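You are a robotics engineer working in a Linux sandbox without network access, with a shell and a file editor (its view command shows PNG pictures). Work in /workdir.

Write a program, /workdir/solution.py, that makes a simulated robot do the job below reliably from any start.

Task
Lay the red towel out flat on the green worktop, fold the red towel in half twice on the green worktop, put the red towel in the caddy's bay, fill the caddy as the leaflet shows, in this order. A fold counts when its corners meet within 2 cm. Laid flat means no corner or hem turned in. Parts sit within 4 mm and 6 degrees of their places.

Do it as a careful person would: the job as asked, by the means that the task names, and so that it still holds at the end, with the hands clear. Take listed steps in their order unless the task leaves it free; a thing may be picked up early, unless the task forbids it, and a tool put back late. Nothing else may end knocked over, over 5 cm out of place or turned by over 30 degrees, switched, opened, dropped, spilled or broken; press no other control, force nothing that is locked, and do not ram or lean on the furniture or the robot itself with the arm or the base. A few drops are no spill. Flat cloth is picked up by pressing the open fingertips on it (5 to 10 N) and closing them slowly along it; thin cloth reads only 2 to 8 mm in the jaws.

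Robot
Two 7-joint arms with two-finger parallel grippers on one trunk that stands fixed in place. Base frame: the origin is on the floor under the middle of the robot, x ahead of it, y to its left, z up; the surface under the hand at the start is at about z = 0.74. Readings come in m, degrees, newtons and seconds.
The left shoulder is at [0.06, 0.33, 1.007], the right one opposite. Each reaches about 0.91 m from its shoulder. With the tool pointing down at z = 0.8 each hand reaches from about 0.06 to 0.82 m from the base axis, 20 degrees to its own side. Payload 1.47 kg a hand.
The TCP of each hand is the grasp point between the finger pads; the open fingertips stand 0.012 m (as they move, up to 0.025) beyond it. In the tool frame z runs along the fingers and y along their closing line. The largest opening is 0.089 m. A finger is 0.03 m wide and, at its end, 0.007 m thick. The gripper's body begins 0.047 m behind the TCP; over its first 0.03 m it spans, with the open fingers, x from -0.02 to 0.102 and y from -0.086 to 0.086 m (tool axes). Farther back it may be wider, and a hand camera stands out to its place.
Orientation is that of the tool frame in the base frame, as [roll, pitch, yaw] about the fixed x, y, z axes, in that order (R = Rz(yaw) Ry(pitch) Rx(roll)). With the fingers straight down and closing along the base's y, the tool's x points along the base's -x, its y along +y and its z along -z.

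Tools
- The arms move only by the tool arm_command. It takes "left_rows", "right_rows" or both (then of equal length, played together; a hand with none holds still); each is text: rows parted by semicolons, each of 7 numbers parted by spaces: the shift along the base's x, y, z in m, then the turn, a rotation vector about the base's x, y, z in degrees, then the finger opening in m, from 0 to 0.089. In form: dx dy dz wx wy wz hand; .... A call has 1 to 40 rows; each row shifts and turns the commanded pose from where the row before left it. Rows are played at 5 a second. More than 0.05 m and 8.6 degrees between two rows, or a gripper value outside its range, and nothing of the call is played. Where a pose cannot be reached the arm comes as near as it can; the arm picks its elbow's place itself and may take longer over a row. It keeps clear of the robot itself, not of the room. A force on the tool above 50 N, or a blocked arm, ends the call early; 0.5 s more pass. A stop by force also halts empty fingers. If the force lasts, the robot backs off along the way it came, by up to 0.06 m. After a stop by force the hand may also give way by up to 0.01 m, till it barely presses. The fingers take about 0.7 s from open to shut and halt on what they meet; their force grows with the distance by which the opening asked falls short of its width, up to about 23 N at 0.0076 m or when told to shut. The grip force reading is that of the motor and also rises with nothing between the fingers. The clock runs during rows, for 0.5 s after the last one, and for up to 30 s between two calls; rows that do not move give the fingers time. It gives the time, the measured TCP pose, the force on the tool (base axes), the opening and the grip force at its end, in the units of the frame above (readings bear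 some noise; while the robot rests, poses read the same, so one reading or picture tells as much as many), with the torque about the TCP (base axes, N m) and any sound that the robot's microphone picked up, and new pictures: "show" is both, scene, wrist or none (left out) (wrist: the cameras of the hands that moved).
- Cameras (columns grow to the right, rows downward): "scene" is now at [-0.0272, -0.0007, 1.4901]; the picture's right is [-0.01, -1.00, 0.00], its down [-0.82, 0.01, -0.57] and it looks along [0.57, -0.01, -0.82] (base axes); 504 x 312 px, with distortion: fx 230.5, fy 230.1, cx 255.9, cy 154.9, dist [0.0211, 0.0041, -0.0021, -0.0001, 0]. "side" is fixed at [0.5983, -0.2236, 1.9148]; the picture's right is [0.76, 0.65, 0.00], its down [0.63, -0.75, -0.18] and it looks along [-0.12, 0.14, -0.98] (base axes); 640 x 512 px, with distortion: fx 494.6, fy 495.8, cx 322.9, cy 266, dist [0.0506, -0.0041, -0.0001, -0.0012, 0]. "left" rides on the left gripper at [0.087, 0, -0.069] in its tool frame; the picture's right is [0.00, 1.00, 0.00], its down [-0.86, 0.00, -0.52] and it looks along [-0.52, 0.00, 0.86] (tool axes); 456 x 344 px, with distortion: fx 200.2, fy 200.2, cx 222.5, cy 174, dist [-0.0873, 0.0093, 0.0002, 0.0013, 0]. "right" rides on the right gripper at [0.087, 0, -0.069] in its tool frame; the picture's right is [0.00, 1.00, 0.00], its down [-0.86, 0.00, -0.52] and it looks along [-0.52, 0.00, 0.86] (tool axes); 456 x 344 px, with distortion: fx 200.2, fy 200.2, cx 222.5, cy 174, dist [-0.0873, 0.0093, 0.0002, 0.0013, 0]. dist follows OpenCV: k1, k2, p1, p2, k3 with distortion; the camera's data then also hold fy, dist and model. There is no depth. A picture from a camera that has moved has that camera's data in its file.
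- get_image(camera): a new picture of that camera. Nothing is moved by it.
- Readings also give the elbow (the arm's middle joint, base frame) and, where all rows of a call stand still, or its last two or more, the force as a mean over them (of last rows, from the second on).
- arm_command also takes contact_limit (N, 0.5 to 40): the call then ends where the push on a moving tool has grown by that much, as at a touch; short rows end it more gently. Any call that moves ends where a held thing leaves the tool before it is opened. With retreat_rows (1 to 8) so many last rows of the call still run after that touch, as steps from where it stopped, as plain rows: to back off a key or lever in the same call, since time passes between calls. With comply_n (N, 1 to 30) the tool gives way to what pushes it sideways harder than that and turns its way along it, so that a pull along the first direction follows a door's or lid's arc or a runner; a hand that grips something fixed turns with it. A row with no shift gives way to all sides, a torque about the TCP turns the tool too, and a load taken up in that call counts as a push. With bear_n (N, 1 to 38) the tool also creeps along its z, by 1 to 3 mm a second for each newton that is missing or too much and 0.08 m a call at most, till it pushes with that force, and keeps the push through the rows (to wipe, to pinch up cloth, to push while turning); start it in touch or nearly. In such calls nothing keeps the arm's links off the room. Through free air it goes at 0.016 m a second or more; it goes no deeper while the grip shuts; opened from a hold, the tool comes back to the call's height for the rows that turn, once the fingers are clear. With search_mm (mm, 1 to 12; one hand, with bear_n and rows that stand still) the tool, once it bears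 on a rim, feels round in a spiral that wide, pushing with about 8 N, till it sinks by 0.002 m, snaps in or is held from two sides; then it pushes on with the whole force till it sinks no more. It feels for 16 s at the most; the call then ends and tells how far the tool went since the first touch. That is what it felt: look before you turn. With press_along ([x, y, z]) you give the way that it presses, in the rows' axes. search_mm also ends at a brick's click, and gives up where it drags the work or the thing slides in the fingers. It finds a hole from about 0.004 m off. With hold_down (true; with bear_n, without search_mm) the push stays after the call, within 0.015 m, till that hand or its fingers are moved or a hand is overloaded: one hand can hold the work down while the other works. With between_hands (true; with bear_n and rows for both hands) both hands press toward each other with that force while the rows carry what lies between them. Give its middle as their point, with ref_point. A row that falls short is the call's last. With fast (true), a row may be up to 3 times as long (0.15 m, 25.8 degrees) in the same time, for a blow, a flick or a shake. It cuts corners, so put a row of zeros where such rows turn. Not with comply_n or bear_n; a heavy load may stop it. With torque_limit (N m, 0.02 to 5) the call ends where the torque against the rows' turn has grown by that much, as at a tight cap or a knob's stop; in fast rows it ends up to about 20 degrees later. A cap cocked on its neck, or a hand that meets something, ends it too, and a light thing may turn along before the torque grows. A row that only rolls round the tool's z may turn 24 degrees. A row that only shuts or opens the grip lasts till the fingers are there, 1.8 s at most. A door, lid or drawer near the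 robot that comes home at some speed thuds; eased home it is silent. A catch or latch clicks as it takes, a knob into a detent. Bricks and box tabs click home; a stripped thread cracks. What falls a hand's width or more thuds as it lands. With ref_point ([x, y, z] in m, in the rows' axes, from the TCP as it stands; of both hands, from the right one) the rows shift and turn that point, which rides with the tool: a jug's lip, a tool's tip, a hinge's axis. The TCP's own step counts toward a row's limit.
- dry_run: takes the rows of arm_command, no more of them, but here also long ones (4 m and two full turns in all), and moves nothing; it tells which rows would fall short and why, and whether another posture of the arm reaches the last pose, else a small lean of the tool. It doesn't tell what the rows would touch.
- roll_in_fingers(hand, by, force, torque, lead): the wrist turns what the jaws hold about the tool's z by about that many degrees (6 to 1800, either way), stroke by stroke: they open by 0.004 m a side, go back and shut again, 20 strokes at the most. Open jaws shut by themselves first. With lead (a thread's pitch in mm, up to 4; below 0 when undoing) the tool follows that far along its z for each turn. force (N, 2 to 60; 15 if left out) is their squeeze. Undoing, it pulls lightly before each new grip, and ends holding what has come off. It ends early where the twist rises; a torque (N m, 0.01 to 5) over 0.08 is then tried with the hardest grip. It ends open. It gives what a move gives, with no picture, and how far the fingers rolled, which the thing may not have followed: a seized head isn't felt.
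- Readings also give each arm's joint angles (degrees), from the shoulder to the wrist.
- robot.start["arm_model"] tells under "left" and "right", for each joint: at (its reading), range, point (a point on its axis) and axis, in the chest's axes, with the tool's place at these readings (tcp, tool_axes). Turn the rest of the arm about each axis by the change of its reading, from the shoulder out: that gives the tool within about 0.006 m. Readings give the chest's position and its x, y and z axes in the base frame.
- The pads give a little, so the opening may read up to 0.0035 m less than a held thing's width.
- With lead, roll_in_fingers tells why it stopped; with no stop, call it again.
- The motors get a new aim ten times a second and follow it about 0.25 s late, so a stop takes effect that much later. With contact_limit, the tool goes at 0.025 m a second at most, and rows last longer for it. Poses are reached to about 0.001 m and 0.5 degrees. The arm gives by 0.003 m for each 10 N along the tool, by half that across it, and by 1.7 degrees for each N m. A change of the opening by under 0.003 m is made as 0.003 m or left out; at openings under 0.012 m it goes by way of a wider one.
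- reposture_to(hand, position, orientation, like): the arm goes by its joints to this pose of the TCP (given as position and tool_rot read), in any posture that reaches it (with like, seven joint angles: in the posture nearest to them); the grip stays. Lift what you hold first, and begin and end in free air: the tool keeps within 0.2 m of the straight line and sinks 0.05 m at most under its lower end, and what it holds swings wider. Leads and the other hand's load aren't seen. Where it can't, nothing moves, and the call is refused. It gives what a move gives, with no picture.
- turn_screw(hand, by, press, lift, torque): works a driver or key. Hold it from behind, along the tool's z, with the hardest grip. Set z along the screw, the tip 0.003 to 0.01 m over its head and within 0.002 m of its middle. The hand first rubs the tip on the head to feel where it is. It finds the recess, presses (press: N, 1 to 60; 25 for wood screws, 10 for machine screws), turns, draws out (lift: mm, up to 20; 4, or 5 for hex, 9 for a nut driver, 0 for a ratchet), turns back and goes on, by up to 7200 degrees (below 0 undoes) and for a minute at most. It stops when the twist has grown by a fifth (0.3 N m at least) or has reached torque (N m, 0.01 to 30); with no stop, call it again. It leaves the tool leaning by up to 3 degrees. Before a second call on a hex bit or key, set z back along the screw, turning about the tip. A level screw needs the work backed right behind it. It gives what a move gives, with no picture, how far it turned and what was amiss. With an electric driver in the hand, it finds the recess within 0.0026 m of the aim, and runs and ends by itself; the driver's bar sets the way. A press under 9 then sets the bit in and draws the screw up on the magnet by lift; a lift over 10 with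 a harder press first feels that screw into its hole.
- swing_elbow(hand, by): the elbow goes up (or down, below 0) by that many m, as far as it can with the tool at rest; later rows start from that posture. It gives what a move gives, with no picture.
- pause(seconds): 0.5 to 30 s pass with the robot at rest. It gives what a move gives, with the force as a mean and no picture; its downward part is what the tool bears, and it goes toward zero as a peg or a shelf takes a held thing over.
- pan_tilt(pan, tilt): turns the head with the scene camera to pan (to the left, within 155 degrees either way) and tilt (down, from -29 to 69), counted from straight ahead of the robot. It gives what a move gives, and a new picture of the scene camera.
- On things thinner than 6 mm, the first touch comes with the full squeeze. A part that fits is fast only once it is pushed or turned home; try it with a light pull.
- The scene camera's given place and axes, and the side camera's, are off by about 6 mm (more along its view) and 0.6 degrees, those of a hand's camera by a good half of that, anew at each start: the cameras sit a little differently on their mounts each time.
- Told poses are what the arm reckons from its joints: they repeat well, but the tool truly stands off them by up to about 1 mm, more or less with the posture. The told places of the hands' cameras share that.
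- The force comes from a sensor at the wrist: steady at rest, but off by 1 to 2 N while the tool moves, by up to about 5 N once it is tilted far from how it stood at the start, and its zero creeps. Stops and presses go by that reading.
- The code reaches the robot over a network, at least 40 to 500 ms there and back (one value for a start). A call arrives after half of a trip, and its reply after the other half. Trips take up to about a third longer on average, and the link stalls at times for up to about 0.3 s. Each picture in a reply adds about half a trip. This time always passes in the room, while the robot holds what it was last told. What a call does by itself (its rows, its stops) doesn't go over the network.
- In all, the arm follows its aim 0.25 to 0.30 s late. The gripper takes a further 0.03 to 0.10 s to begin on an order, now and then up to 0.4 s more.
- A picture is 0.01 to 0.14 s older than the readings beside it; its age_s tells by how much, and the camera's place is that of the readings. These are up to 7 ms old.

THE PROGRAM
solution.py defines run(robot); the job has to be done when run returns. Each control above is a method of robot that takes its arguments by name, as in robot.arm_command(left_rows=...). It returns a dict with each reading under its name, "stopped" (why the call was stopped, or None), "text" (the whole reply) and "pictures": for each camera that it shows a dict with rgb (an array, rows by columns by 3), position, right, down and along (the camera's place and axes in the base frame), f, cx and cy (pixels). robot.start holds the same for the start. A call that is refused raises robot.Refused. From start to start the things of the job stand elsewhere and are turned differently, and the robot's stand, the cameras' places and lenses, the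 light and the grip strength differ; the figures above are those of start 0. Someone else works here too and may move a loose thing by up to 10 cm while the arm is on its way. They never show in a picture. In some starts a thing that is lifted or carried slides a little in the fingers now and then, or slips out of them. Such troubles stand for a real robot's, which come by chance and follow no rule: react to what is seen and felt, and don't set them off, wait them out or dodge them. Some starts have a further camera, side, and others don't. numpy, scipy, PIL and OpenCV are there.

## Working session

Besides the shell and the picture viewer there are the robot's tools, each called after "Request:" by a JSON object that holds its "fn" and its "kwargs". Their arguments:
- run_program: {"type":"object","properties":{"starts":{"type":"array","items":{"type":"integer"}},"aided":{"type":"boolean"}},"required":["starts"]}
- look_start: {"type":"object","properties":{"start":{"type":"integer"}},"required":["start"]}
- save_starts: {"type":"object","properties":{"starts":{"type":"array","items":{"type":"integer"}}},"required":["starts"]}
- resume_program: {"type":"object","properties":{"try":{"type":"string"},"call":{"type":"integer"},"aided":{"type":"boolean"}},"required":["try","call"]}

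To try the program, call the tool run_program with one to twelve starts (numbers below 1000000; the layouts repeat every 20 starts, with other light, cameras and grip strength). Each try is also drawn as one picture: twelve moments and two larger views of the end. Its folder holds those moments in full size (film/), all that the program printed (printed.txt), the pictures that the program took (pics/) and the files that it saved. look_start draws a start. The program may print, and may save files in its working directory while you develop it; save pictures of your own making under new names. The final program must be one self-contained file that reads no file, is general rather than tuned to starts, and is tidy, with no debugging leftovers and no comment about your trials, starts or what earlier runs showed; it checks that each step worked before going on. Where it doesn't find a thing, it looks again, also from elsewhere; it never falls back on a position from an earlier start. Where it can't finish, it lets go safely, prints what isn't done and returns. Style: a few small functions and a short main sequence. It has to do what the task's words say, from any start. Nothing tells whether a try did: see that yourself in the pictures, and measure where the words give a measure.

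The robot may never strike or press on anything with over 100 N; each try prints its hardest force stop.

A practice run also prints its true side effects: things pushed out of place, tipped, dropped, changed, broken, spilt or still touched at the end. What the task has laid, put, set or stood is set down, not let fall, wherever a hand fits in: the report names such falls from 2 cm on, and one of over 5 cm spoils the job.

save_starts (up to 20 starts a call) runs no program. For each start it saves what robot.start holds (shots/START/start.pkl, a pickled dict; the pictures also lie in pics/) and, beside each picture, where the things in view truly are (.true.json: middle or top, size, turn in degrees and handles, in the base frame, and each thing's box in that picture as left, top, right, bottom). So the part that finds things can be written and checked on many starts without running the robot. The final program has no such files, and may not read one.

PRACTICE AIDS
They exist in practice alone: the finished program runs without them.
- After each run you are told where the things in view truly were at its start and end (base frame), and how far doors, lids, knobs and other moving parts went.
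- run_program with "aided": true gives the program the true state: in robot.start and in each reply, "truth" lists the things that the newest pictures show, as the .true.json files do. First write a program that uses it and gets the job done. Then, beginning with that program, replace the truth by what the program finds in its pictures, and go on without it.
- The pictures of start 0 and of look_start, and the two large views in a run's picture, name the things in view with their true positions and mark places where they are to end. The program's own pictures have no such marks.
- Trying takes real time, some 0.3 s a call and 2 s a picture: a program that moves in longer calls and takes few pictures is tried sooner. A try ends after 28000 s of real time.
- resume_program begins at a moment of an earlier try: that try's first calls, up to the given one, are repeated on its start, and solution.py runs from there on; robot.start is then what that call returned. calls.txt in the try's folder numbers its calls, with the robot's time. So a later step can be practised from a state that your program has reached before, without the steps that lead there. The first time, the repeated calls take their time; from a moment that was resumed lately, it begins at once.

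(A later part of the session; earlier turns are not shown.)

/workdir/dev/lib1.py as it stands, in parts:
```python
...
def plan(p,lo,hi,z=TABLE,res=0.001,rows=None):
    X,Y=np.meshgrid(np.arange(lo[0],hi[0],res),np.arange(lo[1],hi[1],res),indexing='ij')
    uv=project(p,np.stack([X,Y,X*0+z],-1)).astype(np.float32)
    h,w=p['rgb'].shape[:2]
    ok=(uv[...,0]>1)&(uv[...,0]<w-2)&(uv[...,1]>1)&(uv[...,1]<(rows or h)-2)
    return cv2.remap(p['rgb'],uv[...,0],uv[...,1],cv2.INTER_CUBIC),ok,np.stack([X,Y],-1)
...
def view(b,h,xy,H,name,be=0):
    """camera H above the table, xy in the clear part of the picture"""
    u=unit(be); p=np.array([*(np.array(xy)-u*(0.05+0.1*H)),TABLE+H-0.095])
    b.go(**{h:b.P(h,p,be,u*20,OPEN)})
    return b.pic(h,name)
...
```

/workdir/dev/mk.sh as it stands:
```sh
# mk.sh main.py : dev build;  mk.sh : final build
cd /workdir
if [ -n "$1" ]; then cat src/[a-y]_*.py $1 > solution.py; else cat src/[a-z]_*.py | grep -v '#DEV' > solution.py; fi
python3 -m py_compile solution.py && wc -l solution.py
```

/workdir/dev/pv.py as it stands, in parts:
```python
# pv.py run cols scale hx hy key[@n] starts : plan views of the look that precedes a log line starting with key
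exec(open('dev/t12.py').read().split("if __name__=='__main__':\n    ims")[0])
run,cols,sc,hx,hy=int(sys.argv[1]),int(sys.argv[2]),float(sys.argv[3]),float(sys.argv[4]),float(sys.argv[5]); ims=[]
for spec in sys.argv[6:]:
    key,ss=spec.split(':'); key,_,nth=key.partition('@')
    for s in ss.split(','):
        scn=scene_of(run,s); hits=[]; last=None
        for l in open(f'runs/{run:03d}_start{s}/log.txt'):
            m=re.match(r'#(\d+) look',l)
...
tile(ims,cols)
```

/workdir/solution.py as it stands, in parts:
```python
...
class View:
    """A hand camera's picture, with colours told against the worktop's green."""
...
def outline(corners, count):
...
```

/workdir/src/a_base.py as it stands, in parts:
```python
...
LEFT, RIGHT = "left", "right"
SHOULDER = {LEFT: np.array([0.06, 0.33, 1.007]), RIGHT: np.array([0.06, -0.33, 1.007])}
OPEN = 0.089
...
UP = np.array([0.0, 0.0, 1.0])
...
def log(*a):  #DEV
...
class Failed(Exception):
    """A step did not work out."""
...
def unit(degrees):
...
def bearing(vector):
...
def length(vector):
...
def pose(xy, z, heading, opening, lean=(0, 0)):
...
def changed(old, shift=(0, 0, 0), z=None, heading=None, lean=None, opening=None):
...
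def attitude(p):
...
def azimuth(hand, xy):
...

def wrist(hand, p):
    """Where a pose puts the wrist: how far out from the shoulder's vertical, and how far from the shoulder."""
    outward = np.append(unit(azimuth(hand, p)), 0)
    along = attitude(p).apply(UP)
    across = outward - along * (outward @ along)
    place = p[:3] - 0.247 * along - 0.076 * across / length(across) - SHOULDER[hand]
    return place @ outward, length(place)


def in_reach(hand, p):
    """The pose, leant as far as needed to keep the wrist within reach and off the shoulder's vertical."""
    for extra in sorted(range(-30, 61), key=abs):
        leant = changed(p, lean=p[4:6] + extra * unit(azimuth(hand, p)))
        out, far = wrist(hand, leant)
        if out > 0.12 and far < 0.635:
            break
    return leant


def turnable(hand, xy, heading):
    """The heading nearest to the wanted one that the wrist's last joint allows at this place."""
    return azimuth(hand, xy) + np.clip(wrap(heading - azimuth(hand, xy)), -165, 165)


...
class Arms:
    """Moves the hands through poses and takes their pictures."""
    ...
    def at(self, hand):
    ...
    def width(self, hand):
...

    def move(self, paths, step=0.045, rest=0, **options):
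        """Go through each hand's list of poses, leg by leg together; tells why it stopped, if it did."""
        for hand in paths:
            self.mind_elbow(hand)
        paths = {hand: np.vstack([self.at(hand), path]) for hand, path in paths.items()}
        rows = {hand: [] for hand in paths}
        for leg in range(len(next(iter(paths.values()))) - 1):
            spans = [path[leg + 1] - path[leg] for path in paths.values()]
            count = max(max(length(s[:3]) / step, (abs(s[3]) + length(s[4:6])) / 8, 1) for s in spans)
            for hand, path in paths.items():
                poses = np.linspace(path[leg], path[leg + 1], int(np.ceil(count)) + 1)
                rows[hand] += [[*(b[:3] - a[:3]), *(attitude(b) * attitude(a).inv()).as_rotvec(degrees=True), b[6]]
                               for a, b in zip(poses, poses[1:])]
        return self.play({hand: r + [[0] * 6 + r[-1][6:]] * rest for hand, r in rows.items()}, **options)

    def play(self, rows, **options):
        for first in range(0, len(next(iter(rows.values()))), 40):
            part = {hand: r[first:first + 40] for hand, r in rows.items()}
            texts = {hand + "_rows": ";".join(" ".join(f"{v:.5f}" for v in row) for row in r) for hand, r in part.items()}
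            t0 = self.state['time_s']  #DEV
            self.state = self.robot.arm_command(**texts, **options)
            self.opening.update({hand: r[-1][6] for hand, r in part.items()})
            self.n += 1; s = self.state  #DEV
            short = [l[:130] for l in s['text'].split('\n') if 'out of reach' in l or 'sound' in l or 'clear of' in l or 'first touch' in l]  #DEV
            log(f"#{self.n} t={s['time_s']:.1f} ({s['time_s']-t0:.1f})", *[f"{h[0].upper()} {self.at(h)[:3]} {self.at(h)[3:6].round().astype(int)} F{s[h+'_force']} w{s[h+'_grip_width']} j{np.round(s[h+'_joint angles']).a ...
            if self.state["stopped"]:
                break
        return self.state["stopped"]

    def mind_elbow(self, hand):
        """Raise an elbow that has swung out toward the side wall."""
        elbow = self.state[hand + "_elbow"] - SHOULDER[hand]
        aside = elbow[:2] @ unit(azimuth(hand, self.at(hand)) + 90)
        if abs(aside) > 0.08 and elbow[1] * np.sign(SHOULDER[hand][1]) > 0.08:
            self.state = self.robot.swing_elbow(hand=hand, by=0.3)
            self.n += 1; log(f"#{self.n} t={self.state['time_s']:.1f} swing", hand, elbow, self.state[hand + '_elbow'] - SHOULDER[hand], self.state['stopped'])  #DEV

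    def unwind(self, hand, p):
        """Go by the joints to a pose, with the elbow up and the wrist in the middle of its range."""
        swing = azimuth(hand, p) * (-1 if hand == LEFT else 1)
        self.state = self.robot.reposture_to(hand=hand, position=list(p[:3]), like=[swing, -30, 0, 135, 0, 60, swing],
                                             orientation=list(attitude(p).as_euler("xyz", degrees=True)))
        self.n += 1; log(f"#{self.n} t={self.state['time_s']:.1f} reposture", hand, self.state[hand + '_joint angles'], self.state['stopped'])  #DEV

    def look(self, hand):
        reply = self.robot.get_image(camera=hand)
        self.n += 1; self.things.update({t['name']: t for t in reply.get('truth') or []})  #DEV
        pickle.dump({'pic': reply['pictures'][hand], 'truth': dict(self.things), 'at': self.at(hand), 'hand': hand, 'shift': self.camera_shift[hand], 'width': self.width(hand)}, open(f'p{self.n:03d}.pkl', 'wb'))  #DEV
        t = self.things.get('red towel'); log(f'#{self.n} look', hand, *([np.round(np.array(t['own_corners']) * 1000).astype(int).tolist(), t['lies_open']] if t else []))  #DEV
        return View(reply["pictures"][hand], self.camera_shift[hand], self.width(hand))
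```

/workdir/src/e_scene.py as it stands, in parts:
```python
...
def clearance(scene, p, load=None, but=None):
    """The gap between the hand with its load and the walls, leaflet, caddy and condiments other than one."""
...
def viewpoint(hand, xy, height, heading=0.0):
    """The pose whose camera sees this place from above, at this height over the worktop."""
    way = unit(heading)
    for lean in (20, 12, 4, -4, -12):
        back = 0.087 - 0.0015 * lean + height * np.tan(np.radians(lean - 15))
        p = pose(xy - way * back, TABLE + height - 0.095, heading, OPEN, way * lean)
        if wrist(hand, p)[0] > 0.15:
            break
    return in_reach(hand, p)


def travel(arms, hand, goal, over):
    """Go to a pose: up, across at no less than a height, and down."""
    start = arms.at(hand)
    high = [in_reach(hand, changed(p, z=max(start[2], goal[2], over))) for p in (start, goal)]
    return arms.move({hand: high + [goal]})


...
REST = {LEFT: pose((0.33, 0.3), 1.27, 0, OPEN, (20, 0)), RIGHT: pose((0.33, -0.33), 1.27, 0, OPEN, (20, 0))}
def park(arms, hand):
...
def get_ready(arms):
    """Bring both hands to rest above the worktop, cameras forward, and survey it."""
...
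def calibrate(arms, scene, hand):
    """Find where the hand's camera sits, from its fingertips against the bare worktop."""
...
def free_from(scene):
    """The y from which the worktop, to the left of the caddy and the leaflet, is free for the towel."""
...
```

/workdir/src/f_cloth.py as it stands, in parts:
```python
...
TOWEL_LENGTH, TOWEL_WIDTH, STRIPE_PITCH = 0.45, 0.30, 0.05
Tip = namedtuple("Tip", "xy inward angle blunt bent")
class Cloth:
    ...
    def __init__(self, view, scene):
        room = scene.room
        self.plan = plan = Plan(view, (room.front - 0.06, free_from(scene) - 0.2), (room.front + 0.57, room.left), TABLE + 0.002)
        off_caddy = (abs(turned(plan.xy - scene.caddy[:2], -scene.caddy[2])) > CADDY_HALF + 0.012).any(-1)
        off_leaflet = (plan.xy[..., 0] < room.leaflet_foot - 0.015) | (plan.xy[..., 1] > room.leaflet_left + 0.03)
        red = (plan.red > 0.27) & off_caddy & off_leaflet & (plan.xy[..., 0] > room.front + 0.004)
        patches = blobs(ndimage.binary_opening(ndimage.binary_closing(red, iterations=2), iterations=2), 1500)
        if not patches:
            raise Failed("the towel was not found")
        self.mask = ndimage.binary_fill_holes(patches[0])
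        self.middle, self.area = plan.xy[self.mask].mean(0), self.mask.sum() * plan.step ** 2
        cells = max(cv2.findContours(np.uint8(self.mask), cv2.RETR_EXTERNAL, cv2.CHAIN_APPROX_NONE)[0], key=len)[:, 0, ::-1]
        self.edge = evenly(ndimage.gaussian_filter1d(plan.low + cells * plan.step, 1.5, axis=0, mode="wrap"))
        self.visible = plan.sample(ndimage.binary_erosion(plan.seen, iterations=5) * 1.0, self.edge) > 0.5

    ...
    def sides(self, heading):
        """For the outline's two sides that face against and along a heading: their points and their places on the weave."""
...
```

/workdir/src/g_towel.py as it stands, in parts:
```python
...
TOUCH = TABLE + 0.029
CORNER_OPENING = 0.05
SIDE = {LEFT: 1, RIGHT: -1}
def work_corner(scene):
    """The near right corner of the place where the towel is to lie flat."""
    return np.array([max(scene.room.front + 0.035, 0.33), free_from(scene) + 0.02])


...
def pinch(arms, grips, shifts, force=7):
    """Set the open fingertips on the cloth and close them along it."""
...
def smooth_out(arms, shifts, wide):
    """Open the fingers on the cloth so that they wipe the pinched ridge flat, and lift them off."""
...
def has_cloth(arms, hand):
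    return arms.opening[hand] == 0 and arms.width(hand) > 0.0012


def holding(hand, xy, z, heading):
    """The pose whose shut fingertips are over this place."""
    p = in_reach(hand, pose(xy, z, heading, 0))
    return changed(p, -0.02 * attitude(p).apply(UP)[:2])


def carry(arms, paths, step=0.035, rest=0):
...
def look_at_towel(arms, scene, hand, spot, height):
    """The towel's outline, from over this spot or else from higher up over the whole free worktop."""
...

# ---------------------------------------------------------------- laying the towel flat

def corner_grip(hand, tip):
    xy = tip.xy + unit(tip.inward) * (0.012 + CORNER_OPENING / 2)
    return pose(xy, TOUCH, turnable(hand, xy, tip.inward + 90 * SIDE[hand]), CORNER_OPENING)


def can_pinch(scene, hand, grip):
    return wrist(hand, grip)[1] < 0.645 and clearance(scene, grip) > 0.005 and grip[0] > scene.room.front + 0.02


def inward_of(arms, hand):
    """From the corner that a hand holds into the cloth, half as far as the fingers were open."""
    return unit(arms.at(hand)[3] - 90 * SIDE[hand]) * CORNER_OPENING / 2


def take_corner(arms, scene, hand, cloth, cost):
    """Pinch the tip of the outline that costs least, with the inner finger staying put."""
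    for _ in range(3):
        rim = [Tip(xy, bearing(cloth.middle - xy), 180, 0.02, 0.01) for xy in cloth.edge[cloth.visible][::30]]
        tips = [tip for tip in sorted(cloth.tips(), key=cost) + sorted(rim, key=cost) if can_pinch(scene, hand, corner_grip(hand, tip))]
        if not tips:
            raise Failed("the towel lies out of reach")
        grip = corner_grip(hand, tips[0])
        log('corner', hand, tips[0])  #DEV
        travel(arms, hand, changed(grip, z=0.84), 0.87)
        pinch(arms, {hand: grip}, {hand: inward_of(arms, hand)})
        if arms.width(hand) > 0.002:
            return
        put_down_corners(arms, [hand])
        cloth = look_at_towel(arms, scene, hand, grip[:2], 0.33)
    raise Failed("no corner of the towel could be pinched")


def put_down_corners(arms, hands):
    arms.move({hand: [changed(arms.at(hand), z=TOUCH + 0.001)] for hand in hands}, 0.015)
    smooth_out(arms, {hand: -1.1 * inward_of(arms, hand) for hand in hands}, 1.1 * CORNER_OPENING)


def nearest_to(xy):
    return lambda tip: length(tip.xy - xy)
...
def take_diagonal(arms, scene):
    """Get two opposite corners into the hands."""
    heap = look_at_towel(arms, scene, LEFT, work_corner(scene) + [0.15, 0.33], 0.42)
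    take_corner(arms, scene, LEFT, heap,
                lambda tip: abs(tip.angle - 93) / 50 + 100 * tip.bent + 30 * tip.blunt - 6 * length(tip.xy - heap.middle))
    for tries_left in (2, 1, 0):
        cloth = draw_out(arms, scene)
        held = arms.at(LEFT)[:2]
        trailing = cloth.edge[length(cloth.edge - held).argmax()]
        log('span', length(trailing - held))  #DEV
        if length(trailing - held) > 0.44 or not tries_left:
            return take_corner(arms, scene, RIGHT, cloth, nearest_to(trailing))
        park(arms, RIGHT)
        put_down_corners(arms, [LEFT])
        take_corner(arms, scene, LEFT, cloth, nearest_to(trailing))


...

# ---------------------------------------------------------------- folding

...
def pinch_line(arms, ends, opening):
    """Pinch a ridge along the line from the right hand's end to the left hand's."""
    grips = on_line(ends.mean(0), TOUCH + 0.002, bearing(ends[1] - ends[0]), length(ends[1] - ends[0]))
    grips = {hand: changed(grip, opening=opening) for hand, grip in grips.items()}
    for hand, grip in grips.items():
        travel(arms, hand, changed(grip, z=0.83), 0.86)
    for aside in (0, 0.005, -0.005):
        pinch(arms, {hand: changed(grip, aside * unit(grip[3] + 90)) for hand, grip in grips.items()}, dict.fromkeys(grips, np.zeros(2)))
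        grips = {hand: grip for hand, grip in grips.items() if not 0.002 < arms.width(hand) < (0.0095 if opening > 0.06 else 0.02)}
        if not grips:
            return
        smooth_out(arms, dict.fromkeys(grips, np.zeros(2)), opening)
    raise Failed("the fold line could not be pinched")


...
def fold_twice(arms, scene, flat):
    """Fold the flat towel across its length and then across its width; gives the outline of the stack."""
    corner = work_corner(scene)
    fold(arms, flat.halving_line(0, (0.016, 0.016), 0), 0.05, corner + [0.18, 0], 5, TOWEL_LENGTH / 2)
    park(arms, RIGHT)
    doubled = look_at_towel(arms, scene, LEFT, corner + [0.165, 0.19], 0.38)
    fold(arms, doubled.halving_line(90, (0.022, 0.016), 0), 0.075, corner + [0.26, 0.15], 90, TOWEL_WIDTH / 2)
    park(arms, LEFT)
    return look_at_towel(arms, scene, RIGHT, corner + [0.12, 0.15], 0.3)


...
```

View /workdir/view/a.png

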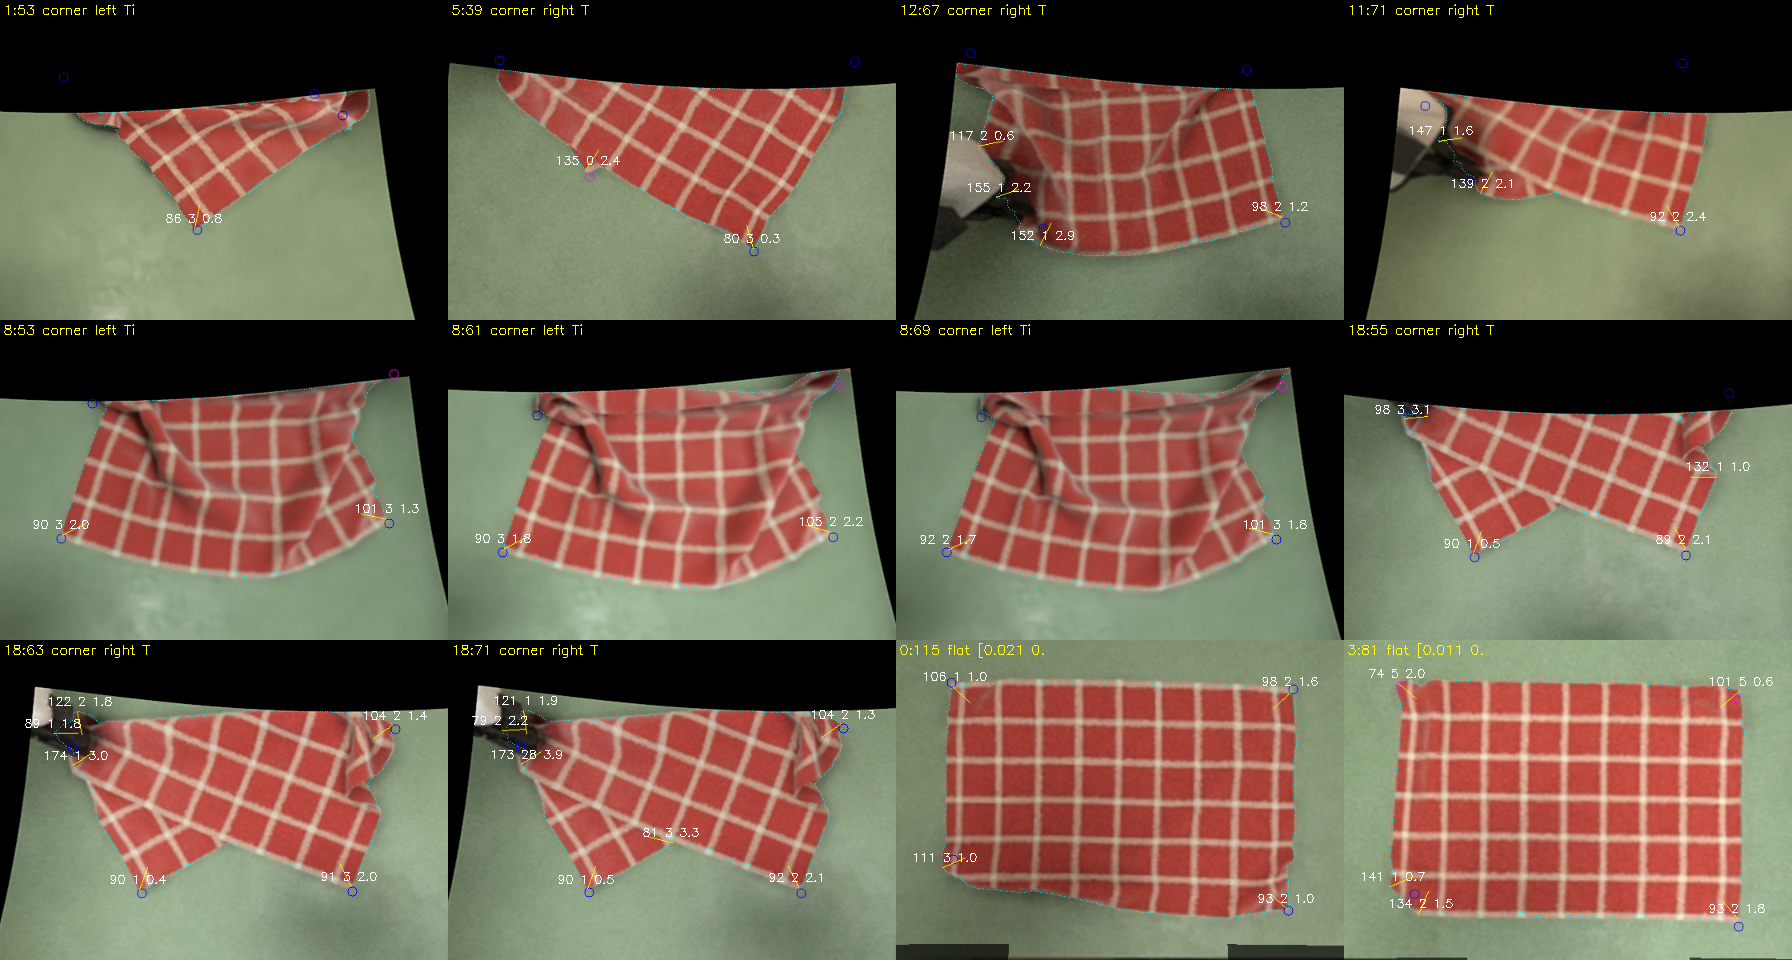

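```bash
cd /workdir
python3 dev/pv.py 21 4 0.8 0.16 0.28 57:0 43:1 56:2,11 55:3 31:5 43:8 44:12 66:2,11 62:12 65:3
```

```text
(no output)
```

View /workdir/view/a.png

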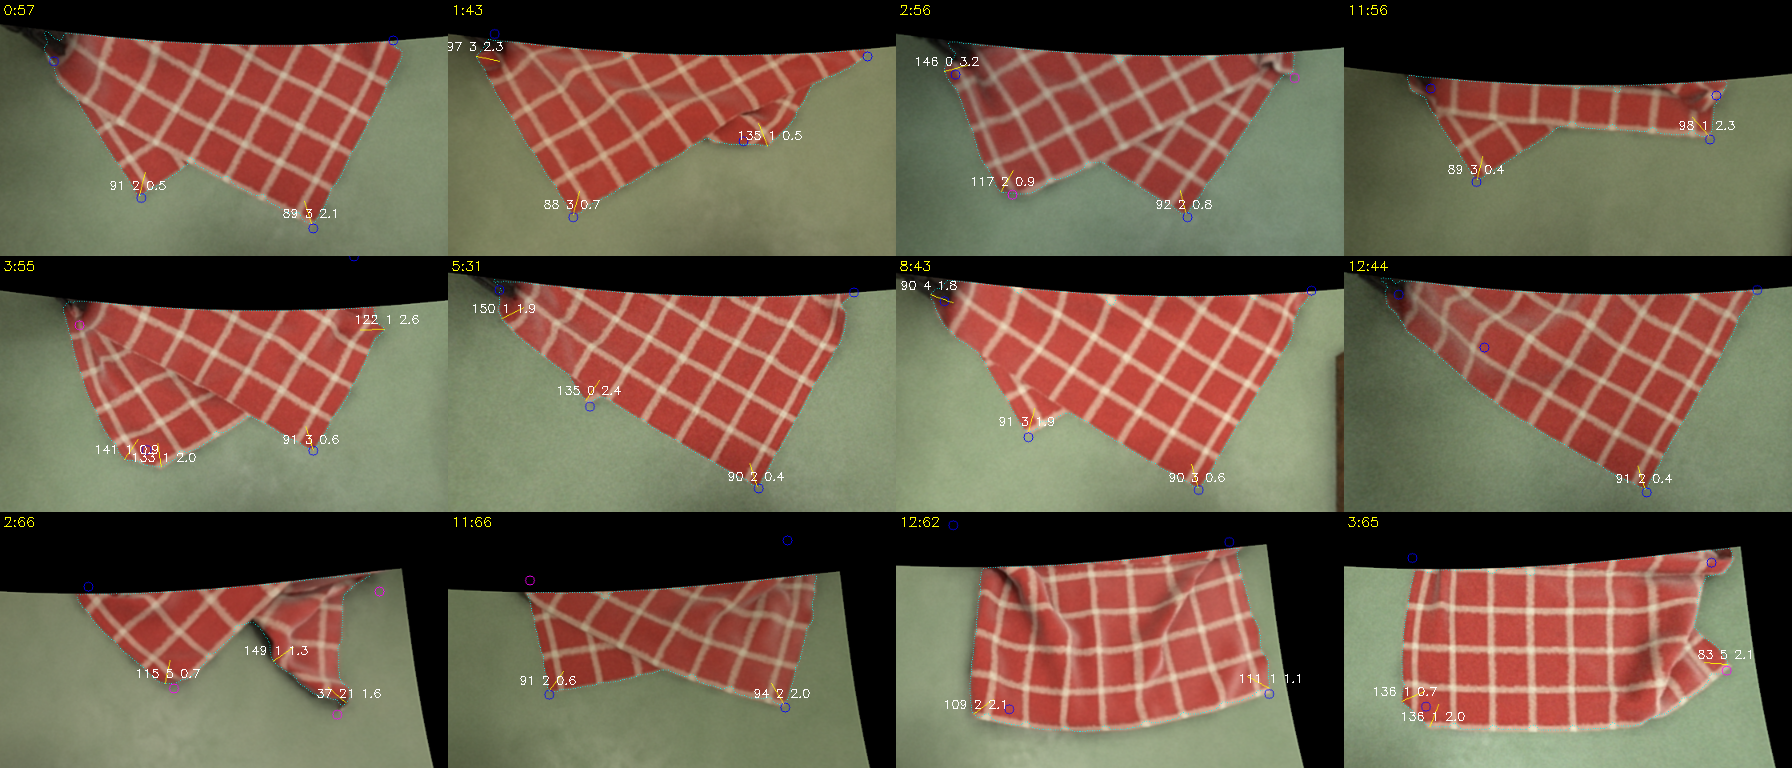

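```bash
cd /workdir && sed -n '/^#31 /,/^#36 /p' runs/021_start5/log.txt | sed -E 's/ j\[[^]]*\]//g' | cut -c1-170
```

```text
#31 look right [[561, 231, 744], [707, 344, 741], [459, 20, 741], [704, -99, 741]] 0.63
corner right Tip(xy=array([0.461, 0.021]), inward=np.float64(17.46112663176552), angle=np.float64(89.61507019967067), blunt=np.float64(0.0016179033789156204), bent=np.flo
#32 t=90.3 (5.3) R [0.497 0.03  0.84 ] [-73   0   0] F[0.1, -0.2, 0.4] w0.0504 
#33 t=91.7 (1.4) R [0.496 0.033 0.769] [-73   0   0] F[-0.1, 0.3, 0.2] w0.0504 
#34 t=94.3 (2.6) R [0.52  0.041 0.766] [-73   0   0] F[-1.7, -0.3, 6.3] w0.0 
#35 t=96.0 (1.7) R [0.52  0.04  0.766] [-73   0   0] F[0.5, -0.5, 0.4] w0.0 
#36 t=98.8 (2.8) R [0.494 0.032 0.763] [-72   0   0] F[0.3, -0.4, 0.4] w0.0554 
```

```bash
cd /workdir && cat dev/e2.py dev/e3.py | cut -c1-190 | head -60; ls runs | head -20 | tr '\n' ' '; ls runs/003_start0 runs/004_start0 2>/dev/null | tr '\n' ' '
```

```text
def run(robot):
    b=Bot(robot)
    b.go(left=([0.5,0.38,1.0],down(45,0),None))
    for inset,w0,yaw in [(0.02,0.04,45),(0.035,0.06,45),(0.025,0.06,135)]:
        b.pic('scene')
        c=np.array(b.towel['own_corners'])
        p=c[1]+np.array([0.76,0.65,0])*inset
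        print('---',inset,w0,yaw)
        pinch(b,'left',p,yaw,w0)
        b.pic('left')
        q=b.pos('left')
        b.go(left=(q+[0,0,0.05],None,None),step=0.01)
        b.pic('left')
        b.go(left=(q+[0,0,0.002],None,None),step=0.02)
        b.go(left=(None,None,w0))
        b.go(left=(q+[0,0,0.08],None,None))
def run(robot):
    b=Bot(robot); T=b.things
    tx,ty,_=T['green worktop']['top']; c=np.array(b.towel['centre']); k=np.array(T['barbecue caddy']['centre'])
    L,R='left','right'
    b.go(left=[b.P(L,d=[0,0,0.0]),b.P(L,[c[0]-0.08,c[1],1.03],0,(15,0))],right=[b.P(R,[*b.pose(R)[:2],1.1]),b.P(R,[k[0]-0.1,k[1]-0.12,1.1],0,(20,0))])
    b.pic(L,'t0'); b.pic(R,'c0')
    b.go(left=b.P(L,[c[0]-0.09,c[1],0.9],0,(20,0)),right=b.P(R,[k[0]-0.08,k[1]-0.05,0.99],0,(20,0)))
    b.pic(L,'t1'); b.pic(R,'c1')
    b.go(left=b.P(L,[c[0],c[1]+0.09,0.9],-90,(0,-20)),right=b.P(R,[k[0]-0.02,k[1]-0.2,1.0],-90,(0,-20)))
    b.pic(L,'t2'); b.pic(R,'c2')
    own=np.array(b.towel['own_corners']); out=np.array(b.towel['corners'])
    sc=[np.linalg.norm(out-o,axis=1).min()+(o[2]-0.741) for o in own]
    i=int(np.argmin(sc)); o=own[i]; v=c[:2]-o[:2]; v/=np.linalg.norm(v)
    p=o[:2]+0.024*v; az=bearing(p-SHOULDER[L][:2])
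    be=az+wrap(bearing(-v)-az,180)
    log('corner',i,sc)
    b.go(right=b.P(R,[k[0]-0.1,k[1]-0.05,1.1],0,(0,0)))
    pinch(b,{L:(p,be)})
    b.pic(L,'g0')
    b.go(left=[b.P(L,d=[0,0,0.1]),b.P(L,[tx-0.12,0.3,1.32])],hold=5)
    b.pic('scene','h0'); b.pic('side','h1')
    b.go(left=[b.P(L,[tx-0.12,0.42,1.22]),b.P(L,[tx-0.12,0.25,0.92]),b.P(L,[tx-0.12,0.1,0.8]),b.P(L,[tx-0.12,0.03,0.78])],step=0.03)
    b.go(left=[b.P(L,w=0.05),b.P(L,d=[0,0,0.1],w=0.05),b.P(L,[tx-0.2,0.27,1.0],0,(15,0),OPEN)])
    b.pic(L,'d0')
    print('done')
002_start8 003_start0 004_start0 004_start20 005_start0 005_start1 005_start10 005_start4 005_start7 005_start8 006_start0 006_start1 006_start10 006_start4 006_start7 006_start8 007_start0 007_start100 007_start120 007_start140 runs/003_start0: calls.txt film film.png pics printed.txt solution.py  runs/004_start0: calls.txt film film.png pics printed.txt solution.py 
```

```bash
cd /workdir
python3 - <<'E'
p='src/a_base.py'; t=open(p).read()
old=t[t.index('def wrist(hand, p):'):t.index('def turnable')]
new='''def wrist(hand, p):
    """Where a pose puts the wrist, counted from the shoulder."""
    outward = np.append(unit(azimuth(hand, p)), 0)
    along = attitude(p).apply(UP)
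    across = outward - along * (outward @ along)
    return p[:3] - 0.247 * along - 0.076 * across / length(across) - SHOULDER[hand]


def wrist_out(hand, p):
    return wrist(hand, p)[:2] @ unit(azimuth(hand, p))


def in_reach(hand, p):
    """The pose, leant as far as needed to keep the wrist within reach and off the shoulder's vertical."""
    for extra in sorted(range(-30, 61), key=abs):
        leant = changed(p, lean=p[4:6] + extra * unit(azimuth(hand, p)))
        if wrist_out(hand, leant) > 0.12 and length(wrist(hand, leant)) < 0.635:
            break
    return leant


'''
t=t.replace(old,new)
old=t[t.index('    def move(self'):t.index('    def unwind(')]
new='''    def move(self, paths, step=0.045, rest=0, **options):
        """Go through each hand's list of poses, leg by leg together; tells whether the hands fell short."""
        paths = {hand: np.vstack([self.at(hand), path]) for hand, path in paths.items()}
        rows = {hand: [] for hand in paths}
        for leg in range(len(next(iter(paths.values()))) - 1):
            spans = [path[leg + 1] - path[leg] for path in paths.values()]
            count = max(max(length(s[:3]) / step, (abs(s[3]) + length(s[4:6])) / 8, 1) for s in spans)
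            for hand, path in paths.items():
                poses = np.linspace(path[leg], path[leg + 1], int(np.ceil(count)) + 1)
                rows[hand] += [[*(b[:3] - a[:3]), *(attitude(b) * attitude(a).inv()).as_rotvec(degrees=True), b[6]]
                               for a, b in zip(poses, poses[1:])]
        self.play({hand: r + [[0] * 6 + r[-1][6:]] * rest for hand, r in rows.items()}, **options)
        return bool(self.state["stopped"]) or any(length(self.at(hand)[:3] - path[-1, :3]) > 0.012 for hand, path in paths.items())

    def play(self, rows, **options):
        """Play rows in calls that each turn the hands by a limited angle, since the elbows swing along."""
        rows = {hand: np.array(r, float) for hand, r in rows.items()}
        while len(next(iter(rows.values()))):
            count = min(40, *(np.sum(np.cumsum(abs(r[:, 5])) < 95) for r in rows.values()))
            for hand in rows:
                self.mind_elbow(hand)
            texts = {hand + "_rows": ";".join(" ".join(f"{v:.5f}" for v in row) for row in r[:count]) for hand, r in rows.items()}
            t0 = self.state['time_s']  #DEV
            self.state = self.robot.arm_command(**texts, **options)
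            self.opening.update({hand: r[:count][-1, 6] for hand, r in rows.items()})
            self.n += 1; s = self.state  #DEV
            short = [l[:130] for l in s['text'].split('\\n') if 'out of reach' in l or 'sound' in l or 'clear of' in l or 'first touch' in l]  #DEV
            log(f"#{self.n} t={s['time_s']:.1f} ({s['time_s']-t0:.1f})", *[f"{h[0].upper()} {self.at(h)[:3]} {self.at(h)[3:6].round().astype(int)} F{s[h+'_force']} w{s[h+'_grip_width']} j{np.round(s[h+'_joint angles']).astype(int)}" for h in rows], (s['stopped'] or '')[:110], *short)  #DEV
            if self.state["stopped"]:
                return
            rows = {hand: r[count:] for hand, r in rows.items()}

    def mind_elbow(self, hand):
        """Raise an elbow that has swung aside, where it might meet a wall."""
        reach = wrist(hand, self.at(hand))
        elbow = self.state[hand + "_elbow"] - SHOULDER[hand]
        aside = elbow[:2] @ unit(bearing(reach) + 90)
        if abs(aside) > 0.02 + 0.35 * length(np.cross(elbow, reach)) / length(reach):
            self.state = self.robot.swing_elbow(hand=hand, by=0.3)
            self.n += 1; log(f"#{self.n} t={self.state['time_s']:.1f} swing", hand, elbow, self.state[hand + '_elbow'] - SHOULDER[hand], self.state['stopped'])  #DEV

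'''
t=t.replace(old,new)
t=t.replace('''        return View(reply["pictures"]''','''        return View(reply["pictures"]''')
open(p,'w').write(t)

p='src/e_scene.py'; t=open(p).read()
t=t.replace("if wrist(hand, p)[0] > 0.15:","if wrist_out(hand, p) > 0.15:")
t=t.replace('''    return arms.move({hand: high + [goal]})
''','''    if arms.move({hand: high + [goal]}):
        raise Failed(f"the {hand} hand did not get to its place")
''')
open(p,'w').write(t)

p='src/f_cloth.py'; t=open(p).read()
t=t.replace('''        red = (plan.red > 0.27) & off_caddy & off_leaflet & (plan.xy[..., 0] > room.front + 0.004)
''','''        red = (plan.red > 0.27) & ndimage.binary_dilation(plan.red > 0.55, iterations=9)
        red &= off_caddy & off_leaflet & (plan.xy[..., 0] > room.front + 0.004)
''')
open(p,'w').write(t)

p='src/g_towel.py'; t=open(p).read()
head=t[:t.index('# ---------------------------------------------------------------- laying the towel flat')]
tail=t[t.index('# ---------------------------------------------------------------- folding'):]
head=head.replace('''    """The near right corner of the place where the towel is to lie flat."""
    return np.array([max(scene.room.front + 0.035, 0.33), free_from(scene) + 0.02])
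''','''    """The near right corner of the place where the towel is worked on."""
    return np.array([max(scene.room.front + 0.03, 0.27), free_from(scene) + 0.035])


def stand_aside(arms, scene):
    """Take the right hand, low down, out from under the left arm and out of its view."""
    travel(arms, RIGHT, pose((max(scene.room.front + 0.1, 0.35), free_from(scene) - 0.12), 0.87, 0, OPEN), 0.87)
''').replace("arms.width(hand) > 0.0012","arms.width(hand) > 0.0013")
mid='''# ---------------------------------------------------------------- laying the towel flat

ACROSS = False  #DEV
def camera_turn(hand):
    return 0 if ACROSS else 90 * SIDE[hand]


def corner_grip(hand, tip):
    xy = tip.xy + unit(tip.inward) * (0.036 if ACROSS else 0.009 + CORNER_OPENING / 2)
    return pose(xy, TOUCH, turnable(hand, xy, tip.inward + camera_turn(hand)), CORNER_OPENING)


def can_pinch(scene, hand, tip):
    grip = corner_grip(hand, tip)
    return 0.12 < length(wrist(hand, grip)) < 0.66 and clearance(scene, grip) > 0.005 and grip[0] > scene.room.front + 0.02


def inward_of(arms, hand):
    """The direction from the corner that a hand holds into the cloth."""
    return unit(arms.at(hand)[3] - camera_turn(hand))


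def flaw(tip):
    """How unlike a flat corner of the towel a tip of the outline is."""
    return abs(tip.angle - 92) / 50 + 100 * tip.bent + 30 * tip.blunt


def take_corners(arms, tips):
    """Pinch a tip with each hand."""
    grips = {hand: in_reach(hand, corner_grip(hand, tip)) for hand, tip in tips.items()}
    for hand, grip in grips.items():
        log('corner', hand, tips[hand])  #DEV
        travel(arms, hand, changed(grip, z=0.83), 0.86)
    pinch(arms, grips, {hand: inward_of(arms, hand) * (0 if ACROSS else CORNER_OPENING / 2) for hand in grips})
    if not all(has_cloth(arms, hand) for hand in grips):
        raise Failed("a corner of the towel was missed")


def best_tip(scene, hand, cloth, cost):
    """The tip that costs least of those that the hand can pinch, or else a place on the rim."""
    rim = [Tip(xy, bearing(cloth.middle - xy), 180, 0.02, 0.01) for xy in cloth.edge[cloth.visible][::30]]
    for tip in sorted(cloth.tips(), key=cost) + sorted(rim, key=cost):
        if can_pinch(scene, hand, tip):
            return tip
    raise Failed("the towel lies out of reach")


def put_down_corners(arms, hands):
    """Land the held corners so that their tips are swept outward, and smooth them out."""
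    inward = {hand: inward_of(arms, hand) for hand in hands}
    back = 0 if ACROSS else 0.016
    arms.move({hand: [changed(arms.at(hand), back * inward[hand], z=TOUCH)] for hand in hands}, 0.008)
    smooth_out(arms, {hand: -inward[hand] * (0 if ACROSS else 0.55 * CORNER_OPENING + 0.008) for hand in hands}, 1.1 * CORNER_OPENING)


def draw_out(arms, scene, hand, reach):
    """Let the towel hang from one hand, then draw it so far along the worktop, so that its farthest corner trails."""
    x, y = work_corner(scene) + [0.14, -0.02]
    here, heading = arms.at(hand), camera_turn(hand) - 90 * SIDE[hand]
    carry(arms, {hand: [holding(hand, here[:2], max(here[2], 0.87), here[3]), holding(hand, (x + 0.03, y + 0.2), 1.25, (here[3] + heading) / 2),
                        holding(hand, (x, y), 1.26, heading)]}, 0.045, 2)
    carry(arms, {hand: [holding(hand, (x, y + share * reach), z, heading) for share, z in ((0.3, 1.19), (0.85, 0.91), (1, 0.79))]})


def take_diagonal(arms, scene, heap):
    """Get two opposite corners into the hands."""
    take_corners(arms, {LEFT: best_tip(scene, LEFT, heap, lambda tip: flaw(tip) - 6 * length(tip.xy - heap.middle))})
    draw_out(arms, scene, LEFT, 0.52)
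    held = arms.at(LEFT)[:2]
    cloth = look_at_towel(arms, scene, RIGHT, held - [0, 0.4], 0.33)
    log('span', length(cloth.edge - held).max())  #DEV
    take_corners(arms, {RIGHT: best_tip(scene, RIGHT, cloth, lambda tip: flaw(tip) - 30 * length(tip.xy - held))})


def long_edge(scene, cloth):
    """The two tips, by hand, that are most like the ends of a long edge running from side to side; or None."""
    def cost(pair):
        return flaw(pair[0]) + flaw(pair[1]) + 4 * abs(length(pair[0].xy - pair[1].xy) - 0.43)

    tips = cloth.tips()
    pairs = [(left, right) for left in tips for right in tips
             if left.xy[1] - right.xy[1] > 0.25 and 0.335 < length(left.xy - right.xy) < 0.47
             and can_pinch(scene, LEFT, left) and can_pinch(scene, RIGHT, right)]
    log('pairs', sorted(round(cost(p), 2) for p in pairs))  #DEV
    return dict(zip(SIDE, min(pairs, key=cost))) if pairs else None


def lay(arms, scene, widest, slant, way):
    """Hang the towel taut between the hands, then draw it out on the worktop away from the robot (way 1) or toward it (-1).

    The slant is the angle off the line between the hands at which the held corners come to lie.
    """
    def hands_at(ahead, z, span, share):
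        poses = {hand: holding(hand, (start + way * ahead, middle + side * span / 2), z, camera_turn(hand) - side * (90 + way * slant * share),
                               (30 * (1 - share) if way < 0 else 0, 0)) for hand, side in SIDE.items()}
        return poses

    def through(*legs):
        return {hand: [leg[hand] for leg in legs] for hand in SIDE}

    front, middle = scene.room.front, work_corner(scene)[1] + TOWEL_LENGTH / 2
    start = max(front - 0.03, 0.25) if way > 0 else max(front + 0.075, 0.3) + 0.35
    span = min(length(arms.at(LEFT)[:2] - arms.at(RIGHT)[:2]), widest) - 0.02
    lifted = {hand: holding(hand, arms.at(hand)[:2], 0.85, arms.at(hand)[3]) for hand in SIDE}
    carry(arms, through(lifted, hands_at(0.0, 1.05, span, 0)), 0.04)
    apart = length(arms.at(LEFT)[:2] - arms.at(RIGHT)[:2])
    taut = arms.move(through(hands_at(0.0, 1.05, widest, 0)), 0.003, contact_limit=3)
    span += length(arms.at(LEFT)[:2] - arms.at(RIGHT)[:2]) - apart - 0.008 * taut
    log('lay', way, span, taut); HANG(arms)  #DEV
    carry(arms, through(hands_at(0, 1.035, span, 0), hands_at(0.13, 0.985, span, 0.3), hands_at(0.335, 0.795, span, 1),
                        hands_at(0.35, TOUCH + (0.004 if ACROSS else 0.016), span, 1)), 0.03)
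    put_down_corners(arms, SIDE)


def lies_flat(cloth):
    """Whether the whole weave shows between each two opposite sides and all four corners are sharp."""
    missing = []
    for heading, size in ((90, TOWEL_LENGTH), (0, TOWEL_WIDTH)):
        low, high = cloth.sides(heading)[1]
        missing.append(size - (np.percentile(high, 15) - np.percentile(low, 85)) if len(low) and len(high) else size)
    corners = [tip for tip in cloth.tips() if tip.angle < 120 and tip.blunt < 0.008 and length(tip.xy - cloth.middle) > 0.235]
    log('flat', np.array(missing), cloth.area / 0.135, [(round(t.angle), round(t.blunt * 1000, 1)) for t in cloth.tips()])  #DEV
    return max(missing) < 0.018 and len(corners) == 4


def let_towel_go(arms, scene):
    """Put down on the worktop whatever the hands still hold, and open them."""
    holders = [hand for hand in SIDE if has_cloth(arms, hand)]
    aloft = [hand for hand in holders if arms.at(hand)[2] > TOUCH + 0.03]
    for hand in SIDE:
        if hand not in aloft[:1]:
            arms.move({hand: [changed(arms.at(hand), opening=0.055)]}, rest=2)
            arms.move({hand: [changed(arms.at(hand), (0, 0, 0.05))]})
    if RIGHT not in aloft[:1]:
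        stand_aside(arms, scene)
    if LEFT not in aloft[:1]:
        park(arms, LEFT)
    for hand in aloft[:1]:
        draw_out(arms, scene, hand, 0.42 if hand == LEFT else 0.27)
        put_down_corners(arms, [hand])


def survey_towel(arms, scene):
    stand_aside(arms, scene)
    return look_at_towel(arms, scene, LEFT, work_corner(scene) + [0.18, 0.25], 0.5)


def lay_flat(arms, scene):
    """Spread the towel out, by a long edge once one shows and by a diagonal till then; gives its outline."""
    for _ in range(7):
        cloth = survey_towel(arms, scene)
        if lies_flat(cloth):
            return cloth
        tips = long_edge(scene, cloth)
        try:
            if tips:
                take_corners(arms, tips)
                lay(arms, scene, 0.365, 45, -np.sign(sum(unit(tip.inward)[0] for tip in tips.values())))
            else:
                take_diagonal(arms, scene, cloth)
                lay(arms, scene, 0.42, 0, 1)
        except Failed as failure:
            log('FAILED', failure)  #DEV
            let_towel_go(arms, scene)
    raise Failed("the towel did not come to lie flat")


'''
head=head.replace('''def holding(hand, xy, z, heading):
    """The pose whose shut fingertips are over this place."""
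    p = in_reach(hand, pose(xy, z, heading, 0))''','''def holding(hand, xy, z, heading, lean=(0, 0)):
    """The pose whose shut fingertips are over this place."""
    p = in_reach(hand, pose(xy, z, heading, 0, lean))''')
tail=tail.replace('''    park(arms, RIGHT)
    doubled''','''    stand_aside(arms, scene)
    doubled''').replace("if not 0.002 < arms.width(hand)","if not 0.0013 < arms.width(hand)")
tail=tail.replace("corner + [0.18, 0], 5,","corner + [0.2, -0.02], 5,").replace("corner + [0.165, 0.19], 0.38","corner + [0.18, 0.17], 0.45").replace("corner + [0.26, 0.15], 90","corner + [0.28, 0.15], 90").replace("corner + [0.12, 0.15], 0.3","corner + [0.14, 0.15], 0.3")
open(p,'w').write(head+mid+tail)
E
cat > dev/x4.py <<'E'

def HANG(arms):
    r=arms.robot.get_image(camera='scene'); arms.n+=1
    cv2.imwrite(f'h{arms.n:03d}.png',r['pictures']['scene']['rgb'][...,::-1])
    t={t['name']:t for t in r['truth']}.get('red towel'); log(f'#{arms.n} hang',t and np.round(np.array(t['own_corners'])*1000).astype(int).tolist())
def start_no():
    import re
    return int(re.findall(r'start(\d+)',os.getcwd())[-1])
def run(robot):
    global ACROSS
    ACROSS=start_no()>=20
    arms=Arms(robot)
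    try:
        scene=get_ready(arms); log(scene)
        for h in REST: calibrate(arms,scene,h)
        flat=lay_flat(arms,scene)
        stack=fold_twice(arms,scene,flat)
    except Failed as e: print(e); arms.look(LEFT)
E
sh dev/mk.sh dev/x4.py; python3 - <<'E'
import re
t=open('/workdir/solution.py').read()
import pyflakes.api
E
python3 -m pyflakes solution.py 2>&1 | head
```

```text
1164 solution.py
python3.13: No module named pyflakesTraceback (most recent call last):
  File "<stdin>", line 3, in <module>
ModuleNotFoundError: No module named 'pyflakes'
```

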